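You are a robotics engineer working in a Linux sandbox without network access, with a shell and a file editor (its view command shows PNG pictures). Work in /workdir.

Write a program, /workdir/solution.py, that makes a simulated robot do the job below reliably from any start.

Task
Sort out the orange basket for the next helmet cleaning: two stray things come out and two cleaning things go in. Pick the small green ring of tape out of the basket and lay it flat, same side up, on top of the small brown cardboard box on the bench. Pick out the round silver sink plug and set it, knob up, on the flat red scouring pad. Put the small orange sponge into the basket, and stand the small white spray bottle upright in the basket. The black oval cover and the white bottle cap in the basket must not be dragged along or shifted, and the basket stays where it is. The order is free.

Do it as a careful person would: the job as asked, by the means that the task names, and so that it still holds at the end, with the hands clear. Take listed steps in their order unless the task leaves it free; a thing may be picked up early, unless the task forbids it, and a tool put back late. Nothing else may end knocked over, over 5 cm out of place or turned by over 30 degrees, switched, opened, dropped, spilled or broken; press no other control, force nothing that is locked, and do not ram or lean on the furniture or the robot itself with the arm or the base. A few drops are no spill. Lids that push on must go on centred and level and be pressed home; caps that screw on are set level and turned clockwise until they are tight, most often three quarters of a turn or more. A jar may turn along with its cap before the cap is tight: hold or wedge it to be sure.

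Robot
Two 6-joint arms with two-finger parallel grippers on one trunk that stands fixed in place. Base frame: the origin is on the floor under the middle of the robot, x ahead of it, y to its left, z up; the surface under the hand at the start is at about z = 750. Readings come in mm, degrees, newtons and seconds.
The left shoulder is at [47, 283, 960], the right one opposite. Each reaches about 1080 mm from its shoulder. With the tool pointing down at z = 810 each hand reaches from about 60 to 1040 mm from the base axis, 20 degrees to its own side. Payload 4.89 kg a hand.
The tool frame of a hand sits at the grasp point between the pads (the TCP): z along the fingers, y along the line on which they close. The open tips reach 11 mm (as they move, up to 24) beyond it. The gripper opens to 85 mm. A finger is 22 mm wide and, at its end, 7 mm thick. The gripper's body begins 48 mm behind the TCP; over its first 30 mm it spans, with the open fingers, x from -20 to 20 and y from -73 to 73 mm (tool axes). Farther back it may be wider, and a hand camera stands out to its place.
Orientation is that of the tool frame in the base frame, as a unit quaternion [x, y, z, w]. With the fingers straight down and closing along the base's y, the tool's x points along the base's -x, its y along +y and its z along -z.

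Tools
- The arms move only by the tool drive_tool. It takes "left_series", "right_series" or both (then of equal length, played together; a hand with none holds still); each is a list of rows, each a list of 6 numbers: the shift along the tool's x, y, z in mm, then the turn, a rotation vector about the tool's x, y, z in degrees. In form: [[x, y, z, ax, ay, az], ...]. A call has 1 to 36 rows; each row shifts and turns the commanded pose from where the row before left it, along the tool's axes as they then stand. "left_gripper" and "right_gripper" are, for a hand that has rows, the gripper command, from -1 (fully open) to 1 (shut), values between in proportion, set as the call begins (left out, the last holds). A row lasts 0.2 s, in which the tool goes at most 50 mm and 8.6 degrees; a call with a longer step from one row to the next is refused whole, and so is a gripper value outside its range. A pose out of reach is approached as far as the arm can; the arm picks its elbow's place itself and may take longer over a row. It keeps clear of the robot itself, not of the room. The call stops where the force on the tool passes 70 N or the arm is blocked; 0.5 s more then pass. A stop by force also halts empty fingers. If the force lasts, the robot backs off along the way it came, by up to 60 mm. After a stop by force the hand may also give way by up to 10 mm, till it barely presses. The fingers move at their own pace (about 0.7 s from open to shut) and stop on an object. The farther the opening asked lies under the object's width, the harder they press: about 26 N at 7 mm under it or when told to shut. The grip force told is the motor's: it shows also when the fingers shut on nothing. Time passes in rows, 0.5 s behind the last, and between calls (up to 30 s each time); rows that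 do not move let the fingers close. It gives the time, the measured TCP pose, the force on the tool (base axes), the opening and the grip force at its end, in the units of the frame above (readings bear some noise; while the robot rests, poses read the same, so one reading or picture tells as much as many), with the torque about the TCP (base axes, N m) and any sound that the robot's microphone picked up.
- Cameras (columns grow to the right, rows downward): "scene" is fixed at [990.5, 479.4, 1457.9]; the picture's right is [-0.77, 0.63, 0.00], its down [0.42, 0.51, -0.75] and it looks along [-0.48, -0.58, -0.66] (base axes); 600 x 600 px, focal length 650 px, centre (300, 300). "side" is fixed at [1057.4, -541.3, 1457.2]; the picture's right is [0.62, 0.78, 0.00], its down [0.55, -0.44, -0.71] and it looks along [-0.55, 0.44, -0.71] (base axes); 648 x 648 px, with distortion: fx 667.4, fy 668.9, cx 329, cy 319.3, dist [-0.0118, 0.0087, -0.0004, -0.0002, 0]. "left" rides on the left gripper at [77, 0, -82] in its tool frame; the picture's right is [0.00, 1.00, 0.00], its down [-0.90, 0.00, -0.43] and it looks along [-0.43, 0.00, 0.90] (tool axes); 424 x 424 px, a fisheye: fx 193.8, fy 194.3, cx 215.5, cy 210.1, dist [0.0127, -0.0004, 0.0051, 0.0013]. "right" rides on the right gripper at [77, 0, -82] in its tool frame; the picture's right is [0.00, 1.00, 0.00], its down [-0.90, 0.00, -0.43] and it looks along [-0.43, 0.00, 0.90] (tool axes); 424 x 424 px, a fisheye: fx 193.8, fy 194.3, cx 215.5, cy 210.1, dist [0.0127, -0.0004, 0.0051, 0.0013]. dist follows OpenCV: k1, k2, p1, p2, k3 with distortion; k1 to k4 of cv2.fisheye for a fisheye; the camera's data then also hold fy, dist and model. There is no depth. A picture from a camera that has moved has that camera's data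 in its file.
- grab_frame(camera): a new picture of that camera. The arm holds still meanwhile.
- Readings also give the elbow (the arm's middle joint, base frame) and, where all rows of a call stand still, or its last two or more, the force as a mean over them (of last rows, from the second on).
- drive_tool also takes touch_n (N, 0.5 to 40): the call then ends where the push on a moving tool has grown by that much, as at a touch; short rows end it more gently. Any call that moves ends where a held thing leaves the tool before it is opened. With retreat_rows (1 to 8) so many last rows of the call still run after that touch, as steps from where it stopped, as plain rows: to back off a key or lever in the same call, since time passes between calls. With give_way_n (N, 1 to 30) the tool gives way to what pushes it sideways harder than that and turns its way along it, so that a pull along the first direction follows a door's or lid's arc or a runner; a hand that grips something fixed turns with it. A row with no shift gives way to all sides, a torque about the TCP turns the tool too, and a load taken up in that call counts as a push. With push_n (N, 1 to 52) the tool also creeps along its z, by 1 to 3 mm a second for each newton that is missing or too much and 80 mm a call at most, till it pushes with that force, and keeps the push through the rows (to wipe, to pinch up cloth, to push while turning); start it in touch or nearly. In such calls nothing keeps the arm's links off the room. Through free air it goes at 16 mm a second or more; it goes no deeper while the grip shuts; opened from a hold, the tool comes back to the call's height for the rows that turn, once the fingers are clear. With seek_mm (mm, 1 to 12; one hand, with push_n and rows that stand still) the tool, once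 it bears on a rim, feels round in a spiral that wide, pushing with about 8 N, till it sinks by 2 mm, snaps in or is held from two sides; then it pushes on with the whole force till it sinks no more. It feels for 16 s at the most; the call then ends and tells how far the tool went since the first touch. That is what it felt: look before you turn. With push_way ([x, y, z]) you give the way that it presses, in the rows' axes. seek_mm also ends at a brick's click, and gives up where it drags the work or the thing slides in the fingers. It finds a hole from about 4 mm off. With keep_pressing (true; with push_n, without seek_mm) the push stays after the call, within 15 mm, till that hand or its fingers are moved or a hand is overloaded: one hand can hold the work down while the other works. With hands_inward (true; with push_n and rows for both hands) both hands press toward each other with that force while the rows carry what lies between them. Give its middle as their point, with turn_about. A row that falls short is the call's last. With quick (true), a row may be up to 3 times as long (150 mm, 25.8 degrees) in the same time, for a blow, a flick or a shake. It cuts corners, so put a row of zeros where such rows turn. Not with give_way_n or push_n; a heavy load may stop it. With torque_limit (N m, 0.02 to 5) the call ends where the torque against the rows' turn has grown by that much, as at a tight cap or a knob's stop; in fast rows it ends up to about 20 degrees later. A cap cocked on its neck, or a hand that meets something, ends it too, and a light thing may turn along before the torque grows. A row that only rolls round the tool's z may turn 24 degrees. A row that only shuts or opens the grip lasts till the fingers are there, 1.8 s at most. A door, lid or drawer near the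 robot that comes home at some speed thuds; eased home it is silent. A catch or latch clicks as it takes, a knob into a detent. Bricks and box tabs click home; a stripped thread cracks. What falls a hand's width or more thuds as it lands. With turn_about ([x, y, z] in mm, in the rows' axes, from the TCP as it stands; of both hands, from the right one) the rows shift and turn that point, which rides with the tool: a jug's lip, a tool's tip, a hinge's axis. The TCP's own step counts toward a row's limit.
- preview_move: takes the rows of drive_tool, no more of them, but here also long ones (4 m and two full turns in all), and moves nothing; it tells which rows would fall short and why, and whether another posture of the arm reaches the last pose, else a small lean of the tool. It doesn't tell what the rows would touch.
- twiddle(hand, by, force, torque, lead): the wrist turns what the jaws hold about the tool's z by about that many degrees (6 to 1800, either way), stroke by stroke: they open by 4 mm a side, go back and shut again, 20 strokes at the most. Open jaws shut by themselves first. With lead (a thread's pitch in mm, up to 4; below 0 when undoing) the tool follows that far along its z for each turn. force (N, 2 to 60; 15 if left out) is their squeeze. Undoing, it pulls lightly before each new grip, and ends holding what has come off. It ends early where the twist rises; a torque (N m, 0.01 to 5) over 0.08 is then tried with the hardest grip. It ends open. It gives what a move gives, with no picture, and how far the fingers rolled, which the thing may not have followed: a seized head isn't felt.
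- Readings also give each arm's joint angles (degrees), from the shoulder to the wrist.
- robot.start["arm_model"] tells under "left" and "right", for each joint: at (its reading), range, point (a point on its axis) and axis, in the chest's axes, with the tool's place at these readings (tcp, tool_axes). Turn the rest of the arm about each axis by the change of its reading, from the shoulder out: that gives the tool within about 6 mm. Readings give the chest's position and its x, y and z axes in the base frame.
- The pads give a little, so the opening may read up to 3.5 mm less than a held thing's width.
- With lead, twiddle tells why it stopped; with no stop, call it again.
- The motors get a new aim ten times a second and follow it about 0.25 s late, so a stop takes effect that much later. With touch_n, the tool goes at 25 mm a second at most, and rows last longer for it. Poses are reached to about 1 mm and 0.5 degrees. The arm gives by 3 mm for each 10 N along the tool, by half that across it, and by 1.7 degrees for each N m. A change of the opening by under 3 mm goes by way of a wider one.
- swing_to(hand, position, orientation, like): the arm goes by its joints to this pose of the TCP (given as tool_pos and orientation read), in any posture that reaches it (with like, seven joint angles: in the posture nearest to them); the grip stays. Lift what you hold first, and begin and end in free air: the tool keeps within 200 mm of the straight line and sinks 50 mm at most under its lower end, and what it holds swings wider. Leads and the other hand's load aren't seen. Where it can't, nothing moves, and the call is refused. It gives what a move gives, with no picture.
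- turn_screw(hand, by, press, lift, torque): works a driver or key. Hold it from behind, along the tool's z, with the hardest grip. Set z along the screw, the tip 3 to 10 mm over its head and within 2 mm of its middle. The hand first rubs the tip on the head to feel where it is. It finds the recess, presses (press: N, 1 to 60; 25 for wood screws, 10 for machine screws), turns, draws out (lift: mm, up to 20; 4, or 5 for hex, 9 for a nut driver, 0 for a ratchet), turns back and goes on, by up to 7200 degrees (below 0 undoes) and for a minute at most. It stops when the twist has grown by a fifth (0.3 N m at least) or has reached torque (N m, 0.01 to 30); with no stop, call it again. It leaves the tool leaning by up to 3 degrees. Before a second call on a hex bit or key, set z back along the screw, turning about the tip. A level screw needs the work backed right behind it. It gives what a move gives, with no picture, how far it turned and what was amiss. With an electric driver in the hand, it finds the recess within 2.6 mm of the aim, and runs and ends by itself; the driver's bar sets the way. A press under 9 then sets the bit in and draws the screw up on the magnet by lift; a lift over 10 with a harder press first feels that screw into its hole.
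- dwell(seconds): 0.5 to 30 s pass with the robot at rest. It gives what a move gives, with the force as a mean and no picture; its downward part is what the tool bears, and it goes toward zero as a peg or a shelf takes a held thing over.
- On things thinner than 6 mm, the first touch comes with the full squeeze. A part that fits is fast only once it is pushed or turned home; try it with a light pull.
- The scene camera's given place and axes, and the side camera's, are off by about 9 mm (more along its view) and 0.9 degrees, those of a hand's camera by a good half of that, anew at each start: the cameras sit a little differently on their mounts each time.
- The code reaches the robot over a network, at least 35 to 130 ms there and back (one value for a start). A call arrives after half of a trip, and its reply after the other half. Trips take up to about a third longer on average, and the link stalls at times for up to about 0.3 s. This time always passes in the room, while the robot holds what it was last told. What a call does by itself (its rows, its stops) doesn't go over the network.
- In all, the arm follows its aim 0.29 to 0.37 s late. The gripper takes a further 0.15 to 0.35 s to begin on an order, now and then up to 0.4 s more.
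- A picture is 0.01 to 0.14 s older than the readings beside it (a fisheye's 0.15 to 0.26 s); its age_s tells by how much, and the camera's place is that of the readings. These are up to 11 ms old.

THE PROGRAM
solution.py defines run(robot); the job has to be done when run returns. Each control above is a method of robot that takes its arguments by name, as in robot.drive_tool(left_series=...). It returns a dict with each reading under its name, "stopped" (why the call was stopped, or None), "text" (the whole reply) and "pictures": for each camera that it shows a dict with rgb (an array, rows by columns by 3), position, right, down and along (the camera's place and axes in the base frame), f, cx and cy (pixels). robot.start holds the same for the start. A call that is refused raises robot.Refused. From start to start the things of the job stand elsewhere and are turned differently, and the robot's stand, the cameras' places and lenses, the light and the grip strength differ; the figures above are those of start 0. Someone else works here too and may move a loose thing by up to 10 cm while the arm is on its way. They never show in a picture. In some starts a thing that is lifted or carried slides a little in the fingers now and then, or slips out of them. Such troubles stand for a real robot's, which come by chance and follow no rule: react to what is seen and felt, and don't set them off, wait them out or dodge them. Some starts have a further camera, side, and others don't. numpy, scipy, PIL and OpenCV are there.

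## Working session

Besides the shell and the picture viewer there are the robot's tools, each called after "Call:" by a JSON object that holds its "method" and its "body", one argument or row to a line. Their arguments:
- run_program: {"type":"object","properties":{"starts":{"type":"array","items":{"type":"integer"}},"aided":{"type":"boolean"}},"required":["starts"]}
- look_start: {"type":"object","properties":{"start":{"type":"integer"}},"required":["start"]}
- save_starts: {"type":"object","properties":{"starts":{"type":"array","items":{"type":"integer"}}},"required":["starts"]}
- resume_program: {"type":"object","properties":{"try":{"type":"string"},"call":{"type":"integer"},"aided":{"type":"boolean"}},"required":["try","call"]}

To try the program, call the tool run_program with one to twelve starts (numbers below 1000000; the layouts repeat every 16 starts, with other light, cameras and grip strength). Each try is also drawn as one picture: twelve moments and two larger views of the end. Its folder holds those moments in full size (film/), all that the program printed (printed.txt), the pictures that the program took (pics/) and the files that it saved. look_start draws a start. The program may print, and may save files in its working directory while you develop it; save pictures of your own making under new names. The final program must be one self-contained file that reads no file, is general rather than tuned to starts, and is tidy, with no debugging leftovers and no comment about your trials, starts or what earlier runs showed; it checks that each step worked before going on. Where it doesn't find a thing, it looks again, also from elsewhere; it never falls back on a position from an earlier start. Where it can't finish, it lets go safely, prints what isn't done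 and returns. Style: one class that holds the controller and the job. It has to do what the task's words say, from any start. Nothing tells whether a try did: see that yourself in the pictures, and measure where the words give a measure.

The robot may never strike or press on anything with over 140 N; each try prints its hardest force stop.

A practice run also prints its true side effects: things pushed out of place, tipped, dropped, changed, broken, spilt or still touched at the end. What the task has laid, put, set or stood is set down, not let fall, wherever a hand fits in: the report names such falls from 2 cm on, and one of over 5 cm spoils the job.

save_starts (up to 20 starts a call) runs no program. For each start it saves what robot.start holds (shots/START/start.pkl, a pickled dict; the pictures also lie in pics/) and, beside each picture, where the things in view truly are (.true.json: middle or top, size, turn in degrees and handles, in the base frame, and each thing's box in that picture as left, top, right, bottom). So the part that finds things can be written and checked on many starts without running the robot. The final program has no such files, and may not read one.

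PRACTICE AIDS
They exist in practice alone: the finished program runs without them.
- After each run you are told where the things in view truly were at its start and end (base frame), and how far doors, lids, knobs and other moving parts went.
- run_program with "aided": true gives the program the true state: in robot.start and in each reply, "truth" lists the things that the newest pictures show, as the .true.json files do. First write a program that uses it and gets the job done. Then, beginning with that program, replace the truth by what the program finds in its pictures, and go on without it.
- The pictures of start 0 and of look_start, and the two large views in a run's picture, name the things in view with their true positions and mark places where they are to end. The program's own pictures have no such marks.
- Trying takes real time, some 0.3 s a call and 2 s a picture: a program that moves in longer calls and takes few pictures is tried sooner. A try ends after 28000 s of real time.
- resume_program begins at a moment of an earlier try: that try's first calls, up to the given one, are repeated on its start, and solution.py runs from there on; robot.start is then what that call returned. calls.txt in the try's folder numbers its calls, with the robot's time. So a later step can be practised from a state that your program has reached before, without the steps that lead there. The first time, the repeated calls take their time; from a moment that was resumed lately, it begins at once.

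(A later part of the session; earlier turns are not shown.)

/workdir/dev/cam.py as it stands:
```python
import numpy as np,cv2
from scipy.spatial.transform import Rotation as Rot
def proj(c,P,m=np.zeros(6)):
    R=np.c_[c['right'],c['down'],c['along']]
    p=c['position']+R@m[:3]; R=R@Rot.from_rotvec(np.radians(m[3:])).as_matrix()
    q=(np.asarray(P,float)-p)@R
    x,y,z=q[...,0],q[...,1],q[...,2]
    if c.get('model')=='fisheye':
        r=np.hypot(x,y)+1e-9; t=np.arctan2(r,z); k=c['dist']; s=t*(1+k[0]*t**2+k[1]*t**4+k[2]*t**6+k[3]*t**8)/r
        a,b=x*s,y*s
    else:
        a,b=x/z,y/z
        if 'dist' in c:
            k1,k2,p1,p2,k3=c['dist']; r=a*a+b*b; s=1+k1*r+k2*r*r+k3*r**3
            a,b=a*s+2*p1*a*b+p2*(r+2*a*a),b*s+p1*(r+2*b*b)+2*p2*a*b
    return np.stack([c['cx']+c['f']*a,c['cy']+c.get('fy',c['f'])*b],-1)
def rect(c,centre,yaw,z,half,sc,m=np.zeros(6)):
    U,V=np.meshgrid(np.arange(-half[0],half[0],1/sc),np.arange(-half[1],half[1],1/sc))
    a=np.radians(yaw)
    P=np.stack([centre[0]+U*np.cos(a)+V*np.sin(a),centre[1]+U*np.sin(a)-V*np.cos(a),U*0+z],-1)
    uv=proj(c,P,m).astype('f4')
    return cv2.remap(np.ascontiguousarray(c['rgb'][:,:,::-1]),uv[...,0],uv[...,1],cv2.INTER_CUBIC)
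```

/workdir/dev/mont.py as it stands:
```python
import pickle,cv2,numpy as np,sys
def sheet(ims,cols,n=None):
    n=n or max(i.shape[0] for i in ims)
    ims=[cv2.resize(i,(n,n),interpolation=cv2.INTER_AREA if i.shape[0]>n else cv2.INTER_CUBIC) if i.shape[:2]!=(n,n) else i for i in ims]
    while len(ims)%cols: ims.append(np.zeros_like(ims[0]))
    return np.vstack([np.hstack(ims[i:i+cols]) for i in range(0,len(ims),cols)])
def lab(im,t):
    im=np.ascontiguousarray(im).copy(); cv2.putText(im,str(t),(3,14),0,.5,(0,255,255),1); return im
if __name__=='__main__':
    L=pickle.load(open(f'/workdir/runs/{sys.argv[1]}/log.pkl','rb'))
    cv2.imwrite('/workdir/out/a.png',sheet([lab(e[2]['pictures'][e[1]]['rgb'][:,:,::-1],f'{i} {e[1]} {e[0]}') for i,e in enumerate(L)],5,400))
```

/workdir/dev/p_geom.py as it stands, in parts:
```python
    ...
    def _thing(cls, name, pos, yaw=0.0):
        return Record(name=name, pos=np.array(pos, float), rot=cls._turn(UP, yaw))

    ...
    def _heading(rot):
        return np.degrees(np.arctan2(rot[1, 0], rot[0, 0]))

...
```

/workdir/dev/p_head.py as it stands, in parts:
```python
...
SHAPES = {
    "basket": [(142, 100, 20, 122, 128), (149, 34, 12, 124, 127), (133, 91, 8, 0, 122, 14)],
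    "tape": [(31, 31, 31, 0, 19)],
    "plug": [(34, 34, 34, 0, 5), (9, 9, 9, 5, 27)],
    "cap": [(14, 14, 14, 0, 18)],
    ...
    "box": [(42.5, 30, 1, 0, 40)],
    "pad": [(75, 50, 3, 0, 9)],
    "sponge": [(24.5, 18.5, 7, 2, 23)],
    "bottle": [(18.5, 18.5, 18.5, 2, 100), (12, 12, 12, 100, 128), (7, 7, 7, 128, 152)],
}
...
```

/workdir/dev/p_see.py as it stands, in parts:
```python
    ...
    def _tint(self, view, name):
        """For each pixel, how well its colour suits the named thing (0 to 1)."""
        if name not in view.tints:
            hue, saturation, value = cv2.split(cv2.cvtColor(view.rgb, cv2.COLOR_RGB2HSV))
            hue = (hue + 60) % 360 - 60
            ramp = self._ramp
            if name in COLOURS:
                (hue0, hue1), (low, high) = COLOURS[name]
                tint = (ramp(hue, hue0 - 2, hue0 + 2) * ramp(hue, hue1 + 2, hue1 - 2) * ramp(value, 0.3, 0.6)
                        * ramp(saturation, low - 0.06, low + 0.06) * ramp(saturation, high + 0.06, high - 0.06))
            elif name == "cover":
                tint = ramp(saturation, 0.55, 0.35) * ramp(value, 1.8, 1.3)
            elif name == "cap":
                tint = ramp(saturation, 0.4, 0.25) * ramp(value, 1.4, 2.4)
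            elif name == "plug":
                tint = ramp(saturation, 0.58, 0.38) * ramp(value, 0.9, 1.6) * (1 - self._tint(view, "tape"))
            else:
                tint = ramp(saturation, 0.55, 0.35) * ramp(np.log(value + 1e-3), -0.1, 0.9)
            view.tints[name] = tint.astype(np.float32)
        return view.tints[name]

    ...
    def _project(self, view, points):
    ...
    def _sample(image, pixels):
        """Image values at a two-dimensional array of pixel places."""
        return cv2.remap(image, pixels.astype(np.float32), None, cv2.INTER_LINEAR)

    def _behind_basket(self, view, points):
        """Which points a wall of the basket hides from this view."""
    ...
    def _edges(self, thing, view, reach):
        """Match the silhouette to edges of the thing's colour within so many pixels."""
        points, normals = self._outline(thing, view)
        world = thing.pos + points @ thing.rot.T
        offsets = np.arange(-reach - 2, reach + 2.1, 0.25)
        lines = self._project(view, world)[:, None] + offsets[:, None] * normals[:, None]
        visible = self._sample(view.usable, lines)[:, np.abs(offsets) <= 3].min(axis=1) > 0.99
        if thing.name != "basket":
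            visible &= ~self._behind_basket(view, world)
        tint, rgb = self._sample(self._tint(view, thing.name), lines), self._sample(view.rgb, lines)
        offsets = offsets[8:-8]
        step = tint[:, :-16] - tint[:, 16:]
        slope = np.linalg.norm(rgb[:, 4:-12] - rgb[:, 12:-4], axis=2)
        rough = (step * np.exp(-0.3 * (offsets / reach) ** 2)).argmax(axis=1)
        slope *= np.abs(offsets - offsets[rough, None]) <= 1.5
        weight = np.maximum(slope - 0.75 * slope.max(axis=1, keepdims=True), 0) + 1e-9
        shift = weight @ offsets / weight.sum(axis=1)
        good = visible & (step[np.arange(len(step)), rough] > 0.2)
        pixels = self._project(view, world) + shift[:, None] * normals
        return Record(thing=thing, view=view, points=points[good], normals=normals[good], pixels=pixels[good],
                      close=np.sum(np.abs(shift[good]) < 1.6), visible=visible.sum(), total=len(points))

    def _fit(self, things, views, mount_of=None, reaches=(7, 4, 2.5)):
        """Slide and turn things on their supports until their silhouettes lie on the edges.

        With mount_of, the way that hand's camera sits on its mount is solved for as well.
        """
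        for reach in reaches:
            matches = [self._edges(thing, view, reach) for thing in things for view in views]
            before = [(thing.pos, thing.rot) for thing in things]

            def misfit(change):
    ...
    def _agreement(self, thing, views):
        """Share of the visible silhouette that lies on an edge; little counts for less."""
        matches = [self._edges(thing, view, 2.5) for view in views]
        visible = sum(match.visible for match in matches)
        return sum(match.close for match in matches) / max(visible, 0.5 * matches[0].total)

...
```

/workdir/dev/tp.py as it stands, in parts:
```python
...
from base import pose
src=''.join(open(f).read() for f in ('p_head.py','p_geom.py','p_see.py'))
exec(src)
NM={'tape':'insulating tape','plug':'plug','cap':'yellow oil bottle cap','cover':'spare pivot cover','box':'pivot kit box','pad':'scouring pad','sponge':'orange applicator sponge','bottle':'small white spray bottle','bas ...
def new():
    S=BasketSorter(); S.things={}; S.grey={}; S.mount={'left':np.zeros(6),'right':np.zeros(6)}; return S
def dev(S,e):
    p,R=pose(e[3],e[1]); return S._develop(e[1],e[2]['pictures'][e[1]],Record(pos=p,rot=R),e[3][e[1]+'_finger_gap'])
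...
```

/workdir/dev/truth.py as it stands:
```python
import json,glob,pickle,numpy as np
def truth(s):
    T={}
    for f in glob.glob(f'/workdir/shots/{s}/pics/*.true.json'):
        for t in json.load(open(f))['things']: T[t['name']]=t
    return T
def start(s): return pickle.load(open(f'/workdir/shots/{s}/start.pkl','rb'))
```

View /workdir/out/a.png

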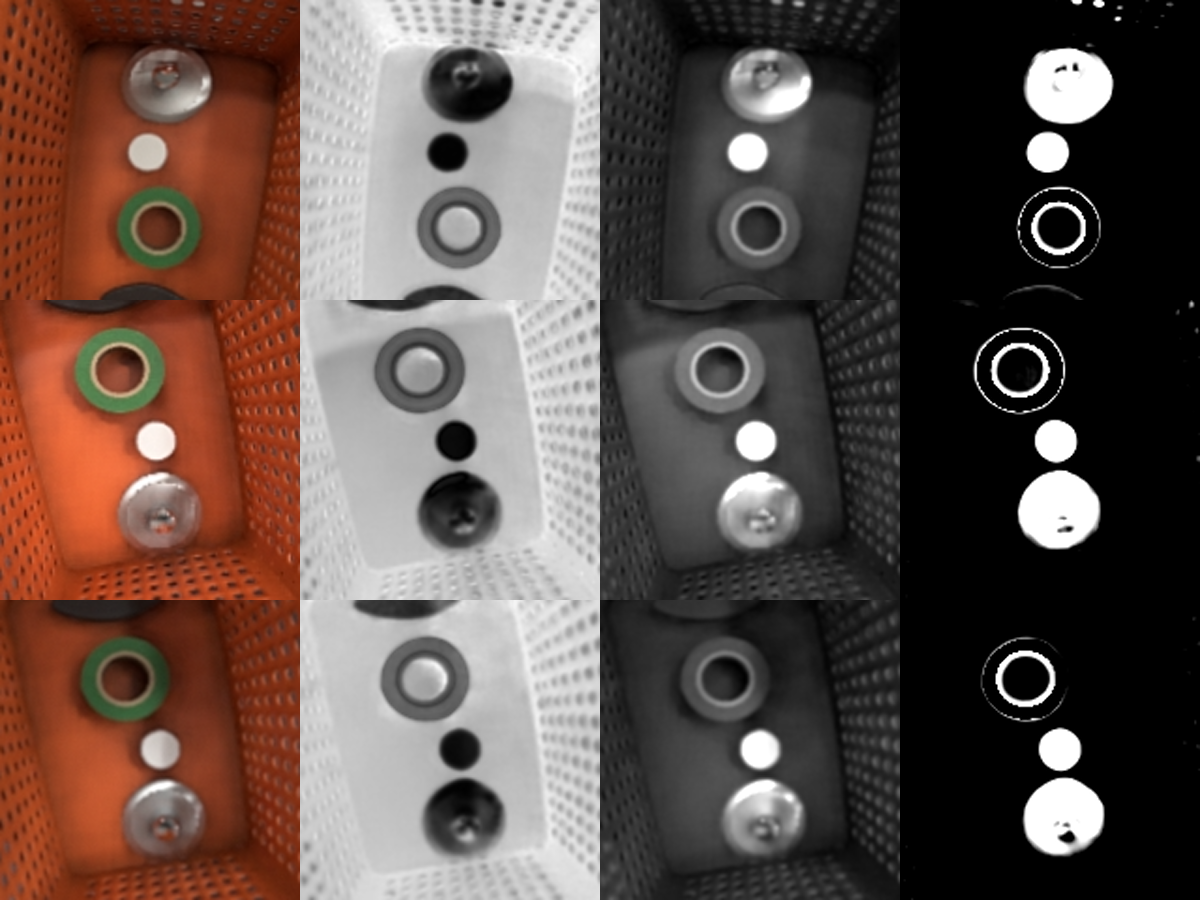

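```bash
cd /workdir/dev; python3 - <<'E'
s=open('p_see.py').read()
a=s.index('        offsets = np.arange(-reach - 2'); b=s.index('        rough = ')
s=s[:a]+'''        pixels = self._project(view, world)
        offsets = np.arange(-reach, reach + 0.1, 0.25)

        def profile(image, outward):
            return self._sample(image, pixels[:, None] + (offsets + outward)[:, None] * normals[:, None])

        visible = profile(view.usable, 0)[:, np.abs(offsets) <= 3].min(axis=1) > 0.99
        if thing.name != "basket":
            visible &= ~self._behind_basket(view, world)
        tint = self._tint(view, thing.name)
        step = np.minimum(profile(tint, -1.25), profile(tint, -3)) - profile(tint, 1.25)
        slope = np.linalg.norm(profile(view.rgb, -1) - profile(view.rgb, 1), axis=2)
'''+s[b:]
s=s.replace("        pixels = self._project(view, world) + shift[:, None] * normals\n","        pixels = pixels + shift[:, None] * normals\n")
open('p_see.py','w').write(s)
E
cat > t2.py <<'E'
from tp import *
import collections
D=collections.defaultdict(list)
for s in (1,2,8,12):
    L=pickle.load(open(f'/workdir/runs/003_start{s}/log.pkl','rb')); T=truth(s); S=new()
    V=[dev(S,e) if e[1] in('left','right') else None for e in L]
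    def tt(n):
        t=T[NM[n]]; yaw=t.get('yaw',-10)+(90 if n in('basket','box') else 0)
        return S._thing(n,[*t['centre'][:2],754 if n in('tape','cap','plug','cover') else 750],yaw)
    for n in NM: S.things[n]=tt(n)
    for h,idx in (('right',[4,5,6,7]),('left',[12,13,14,15])):
        S._fit([S.things[n] for n in ('basket','tape','cap')],[V[i] for i in idx],h,(12,7,4,2.5,2.5))
    for n,idx in (('basket',[4,5,6,7,12,13,14,15]),('tape',[4,5,6,7,12,13,14,15]),('cap',[4,5,6,7,12,13,14,15]),('plug',[4,5,6,7,12,13,14,15]),('box',[8,9]),('pad',[10,11]),('sponge',[18,19,0]),('bottle',[16,17,18])):
        t=S.things[n]; vs=[V[i] for i in idx]; S._fit([t],vs)
        for v in vs:
            m=S._edges(t,v,4); W=t.pos+m.points@t.rot.T
            e=np.sum((m.pixels-S._project(v,W))*m.normals,1)*np.linalg.norm(W-v.picture['position'],axis=1)/v.picture['f']
            D[n].append(np.c_[m.points,e])
        print(s,n,np.round(t.pos[:2]-tt(n).pos[:2],1),round((S._heading(t.rot)-S._heading(tt(n).rot)+90)%180-90,1),round(S._agreement(t,vs),2),end='; ')
    print()
for n,v in D.items():
    v=np.vstack(v); print(n,np.percentile(v[:,3],[10,25,50,75,90]).round(1),[(int(z),np.median(v[np.round(v[:,2]/k)*k==z,3]).round(1).item()) for k in [10 if n=='bottle' else 1] for z in np.unique(np.round(v[:,2]/k)*k) if (np.round(v[:,2]/k)*k==z).sum()>25])
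v=np.vstack(D['basket']); print(np.median(v[abs(v[:,1])>99.5,3]),np.median(v[abs(abs(v[:,0])-142)<.5,3]),np.median(v[abs(v[:,0])>148,3]))
v=np.vstack(D['sponge']); print(np.median(v[abs(v[:,1])>18,3]),np.median(v[abs(v[:,0])>24,3]))
E
python3 t2.py;  python3 tp.py | grep -o "plug:.*"
```

```text
1 basket [-0.2  0.5] 0.3 0.99; 1 tape [-0.2  0.8] -8.7 1.0; 1 cap [-0.8  0.1] -63.1 1.0; 1 plug [1.1 2.5] 69.9 0.51; 1 box [-0.5  0.2] -0.2 1.0; 1 pad [-0.8  0.3] 0.7 0.99; 1 sponge [-1.3  0.6] 1.1 1.0; 1 bottle [-1.7  0.1] 3.0 0.82; 
2 basket [0.6 0.7] 0.2 0.95; 2 tape [0.2 0.5] 23.0 1.0; 2 cap [0.1 0.4] -52.1 1.0; 2 plug [3.  1.6] -23.0 0.54; 2 box [ 0.1 -0. ] 0.2 1.0; 2 pad [-0.2 -0.1] 0.8 0.98; 2 sponge [-0.2  1.1] 2.0 1.0; 2 bottle [-0.5  0.2] -3.1 1.0; 
8 basket [ 0.1 -0.4] -0.0 0.98; 8 tape [ 0.4 -0.4] -8.7 1.0; 8 cap [-0.2  0.2] 37.4 1.0; 8 plug [-2.1 -1.1] -22.4 0.59; 8 box [ 0.4 -0.1] 0.8 1.0; 8 pad [0.  0.1] 0.9 0.98; 8 sponge [ 0.3 -0.3] 1.9 0.98; 8 bottle [-1.2  0.3] 13.1 0.97; 
12 basket [-0.7  0.2] -0.2 0.98; 12 tape [-0.7  0.3] 3.5 1.0; 12 cap [-1.1  0.8] 11.7 1.0; 12 plug [-2.6 -0.6] 22.3 0.71; 12 box [-0.3  0.1] 0.3 1.0; 12 pad [-0.5  0.2] -0.1 0.99; 12 sponge [-1.5  0.4] -1.1 0.97; 12 bottle [-0.9 -0.7] 1.7 0.99; 
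basket [-0.6 -0.3  0.   0.4  1. ] [(127, 0.3), (128, 0.0)]
tape [-0.5 -0.3 -0.1  0.2  0.4] [(0, -0.2), (19, -0.1)]
cap [-0.9 -0.6 -0.3 -0.   0.2] [(0, -0.6), (3, -0.1), (5, -0.1), (8, -0.1), (10, -0.1), (13, -0.1), (15, -0.1), (18, -0.3)]
plug [-4.2 -3.6 -2.7 -1.5 -0.6] [(0, -2.9), (1, -2.3), (4, -2.1), (5, -2.3)]
box [-0.3 -0.1  0.1  0.3  0.5] [(40, 0.1)]
pad [-1.4 -1.  -0.8 -0.5 -0.4] [(9, -0.8)]
sponge [-2.5 -1.8 -1.1 -0.3  0.1] [(2, -1.5), (23, -1.0)]
bottle [-1.  -0.5  0.   0.3  0.6] [(0, -0.6), (10, 0.0), (20, 0.2), (30, 0.0), (40, 0.2), (50, 0.2), (60, 0.2), (70, 0.2), (80, 0.2), (90, 0.1), (100, -0.4), (120, 0.7), (130, 0.0), (140, 0.3), (150, -0.4)]
-0.11804304183542727 0.7031259635069009 0.1374719994258843
-0.9560552417081634 -1.168363111044775
plug:[-0.3  0.8] 0.61 cover:[-0.2 -0.2] 0.94
plug:[-0.7  1.7] 0.66 cover:[-0.7  0.3] 0.93
plug:[2.9 1.8] 0.53 cover:[0.4 0.3] 0.97
plug:None cover:[-0.1  0.4] 0.94
plug:[-0.9  0.6] 0.77 cover:[ 1.1 -1.7] 0.85
plug:None cover:[ 0.8 -2.3] 0.83
plug:[-2.2 -0.2] 0.69 cover:[-0.8 -0.4] 0.90
plug:None cover:[-2.1  1.3] 0.79
```

```bash
cd /workdir/dev; cat > t3.py <<'E'
from tp import *
from mont import sheet
import cam
ims=[]
for s in (2,8):
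    L=pickle.load(open(f'/workdir/runs/003_start{s}/log.pkl','rb')); T=truth(s); S=new()
    V=[dev(S,e) if e[1] in('left','right') else None for e in L]
    def tt(n):
        t=T[NM[n]]; yaw=t.get('yaw',-10)+(90 if n in('basket','box') else 0)
        return S._thing(n,[*t['centre'][:2],754 if n in('tape','cap','plug','cover') else 750],yaw)
    for n in NM: S.things[n]=tt(n)
    for h,idx in (('right',[4,5,6,7]),('left',[12,13,14,15])):
        S._fit([S.things[n] for n in ('basket','tape','cap')],[V[i] for i in idx],h,(12,7,4,2.5,2.5))
    for i in (4,6,7,15):
        im=cam.rect(V[i].picture,T['plug']['centre'],T['basket']['yaw'],757,(45,45),4,S.mount[V[i].hand]).copy()
        for a in range(0,360,10):
            for r in (34,): cv2.circle(im,(int(180+4*r*np.cos(np.radians(a))),int(180+4*r*np.sin(np.radians(a)))),1,(0,255,0),-1)
        ims.append(im)
cv2.imwrite('../out/a.png',sheet(ims,4))
E
python3 t3.py
```

```text
(no output)
```

View /workdir/out/a.png

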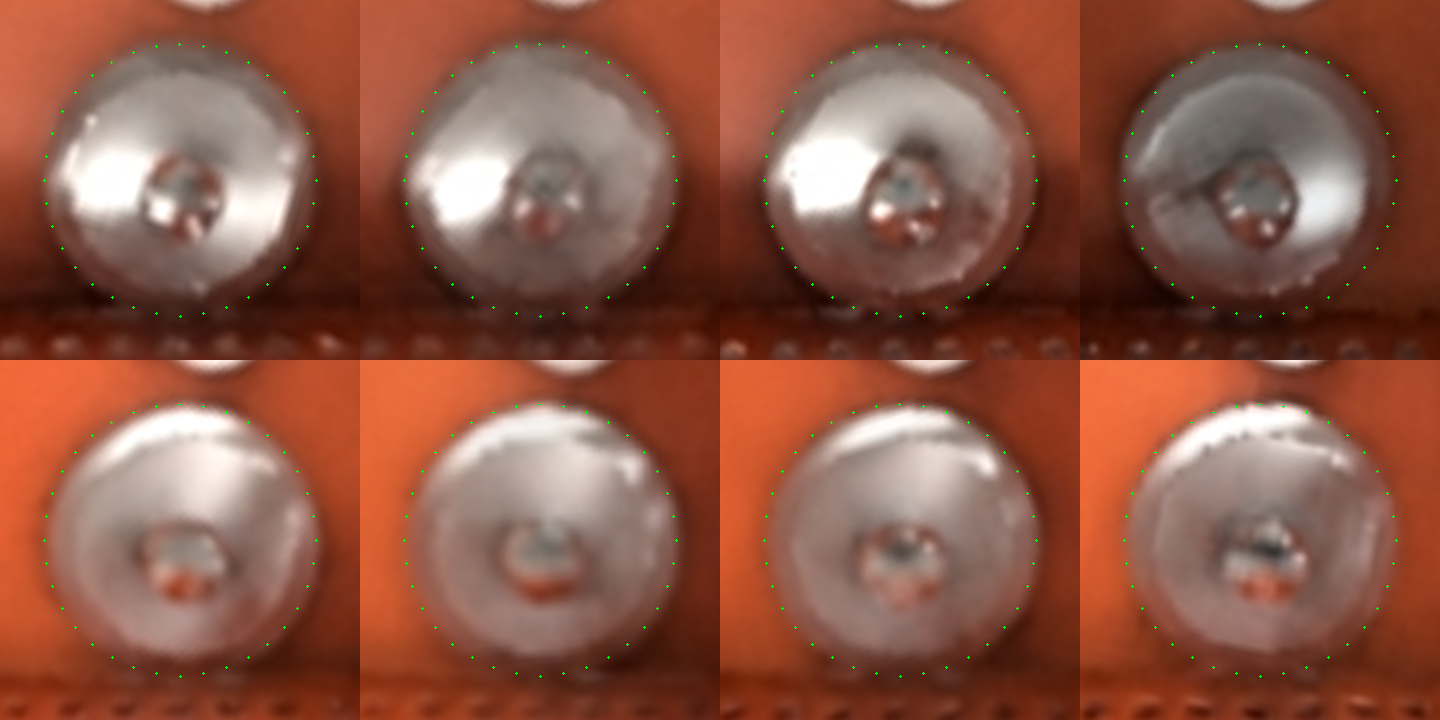

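```bash
cd /workdir/dev; python3 - <<'E'
s=open('p_see.py').read()
s=s.replace('''tint = ramp(saturation, 0.58, 0.38) * ramp(value, 0.9, 1.6) * (1 - self._tint(view, "tape"))''','''tint = (ramp(saturation, 0.72, 0.4) * (0.6 * ramp(value, 0.5, 0.9) + 0.4 * ramp(value, 1.1, 1.9))
                        * (1 - self._tint(view, "tape")))''')
s=s.replace('''        slope = np.linalg.norm(profile(view.rgb, -1) - profile(view.rgb, 1), axis=2)
''','''        # The plug mirrors its surroundings, so its brightness edges do not mark its outline.
        slope = step if thing.name == "plug" else np.linalg.norm(profile(view.rgb, -1) - profile(view.rgb, 1), axis=2)
''').replace("        slope *= np.abs(offsets - offsets[rough, None]) <= 1.5","        slope = slope * (np.abs(offsets - offsets[rough, None]) <= 1.5)")
open('p_see.py','w').write(s)
s=open('p_head.py').read()
s=s.replace('(142, 100, 20, 122, 128)','(142.6, 100, 20, 122, 128)').replace('[(34, 34, 34, 0, 5), (9, 9, 9, 5, 27)]','[(33.5, 33.5, 33.5, 0, 3), (10, 10, 10, 3, 27)]').replace('(75, 50, 3, 0, 9)','(74.3, 49.3, 3, 0, 9)').replace('(24.5, 18.5, 7, 2, 23)','(23.4, 17.5, 7, 2, 23)').replace('(12, 12, 12, 100, 128)','(12.3, 12.3, 12.3, 100, 128)')
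open('p_head.py','w').write(s)
E
python3 t2.py | grep -oE "[0-9]+ plug[^;]*|^plug.*";  python3 tp.py | grep -o "plug:.*"
```

```text
1 plug [0.6 2.2] -1.2 0.95
2 plug [2.2 1.3] -19.2 0.98
8 plug [-2.  -0.8] 2.7 0.99
12 plug [-3.1 -0.8] 2.0 0.99
plug [-1.7 -0.6  0.1  0.7  1.4] [(0, -0.1), (1, 0.2), (2, 0.2), (3, 0.4)]
plug:[0.3 2.1] 0.85 cover:[-0.1 -0.3] 0.94
plug:[-0.2  2.4] 0.89 cover:[-0.7  0.3] 0.95
plug:[2.1 1. ] 0.93 cover:[0.5 0.4] 0.97
plug:[2.1 2.3] 0.94 cover:[0.1 0.3] 0.94
plug:[-1.8  0.3] 0.95 cover:[ 1.  -1.9] 0.84
plug:[-2.1 -1.6] 1.00 cover:[ 0.8 -2.3] 0.86
plug:[-2.3 -0.6] 0.92 cover:[-0.9 -0.4] 0.91
plug:[-3.5 -1.4] 0.99 cover:[-2.1  1.3] 0.80
numpy/_core/fromnumeric.py:3860: RuntimeWarning: Mean of empty slice.
  return _methods._mean(a, axis=axis, dtype=dtype,
numpy/_core/_methods.py:144: RuntimeWarning: invalid value encountered in scalar divide
  ret = ret.dtype.type(ret / rcount)
```

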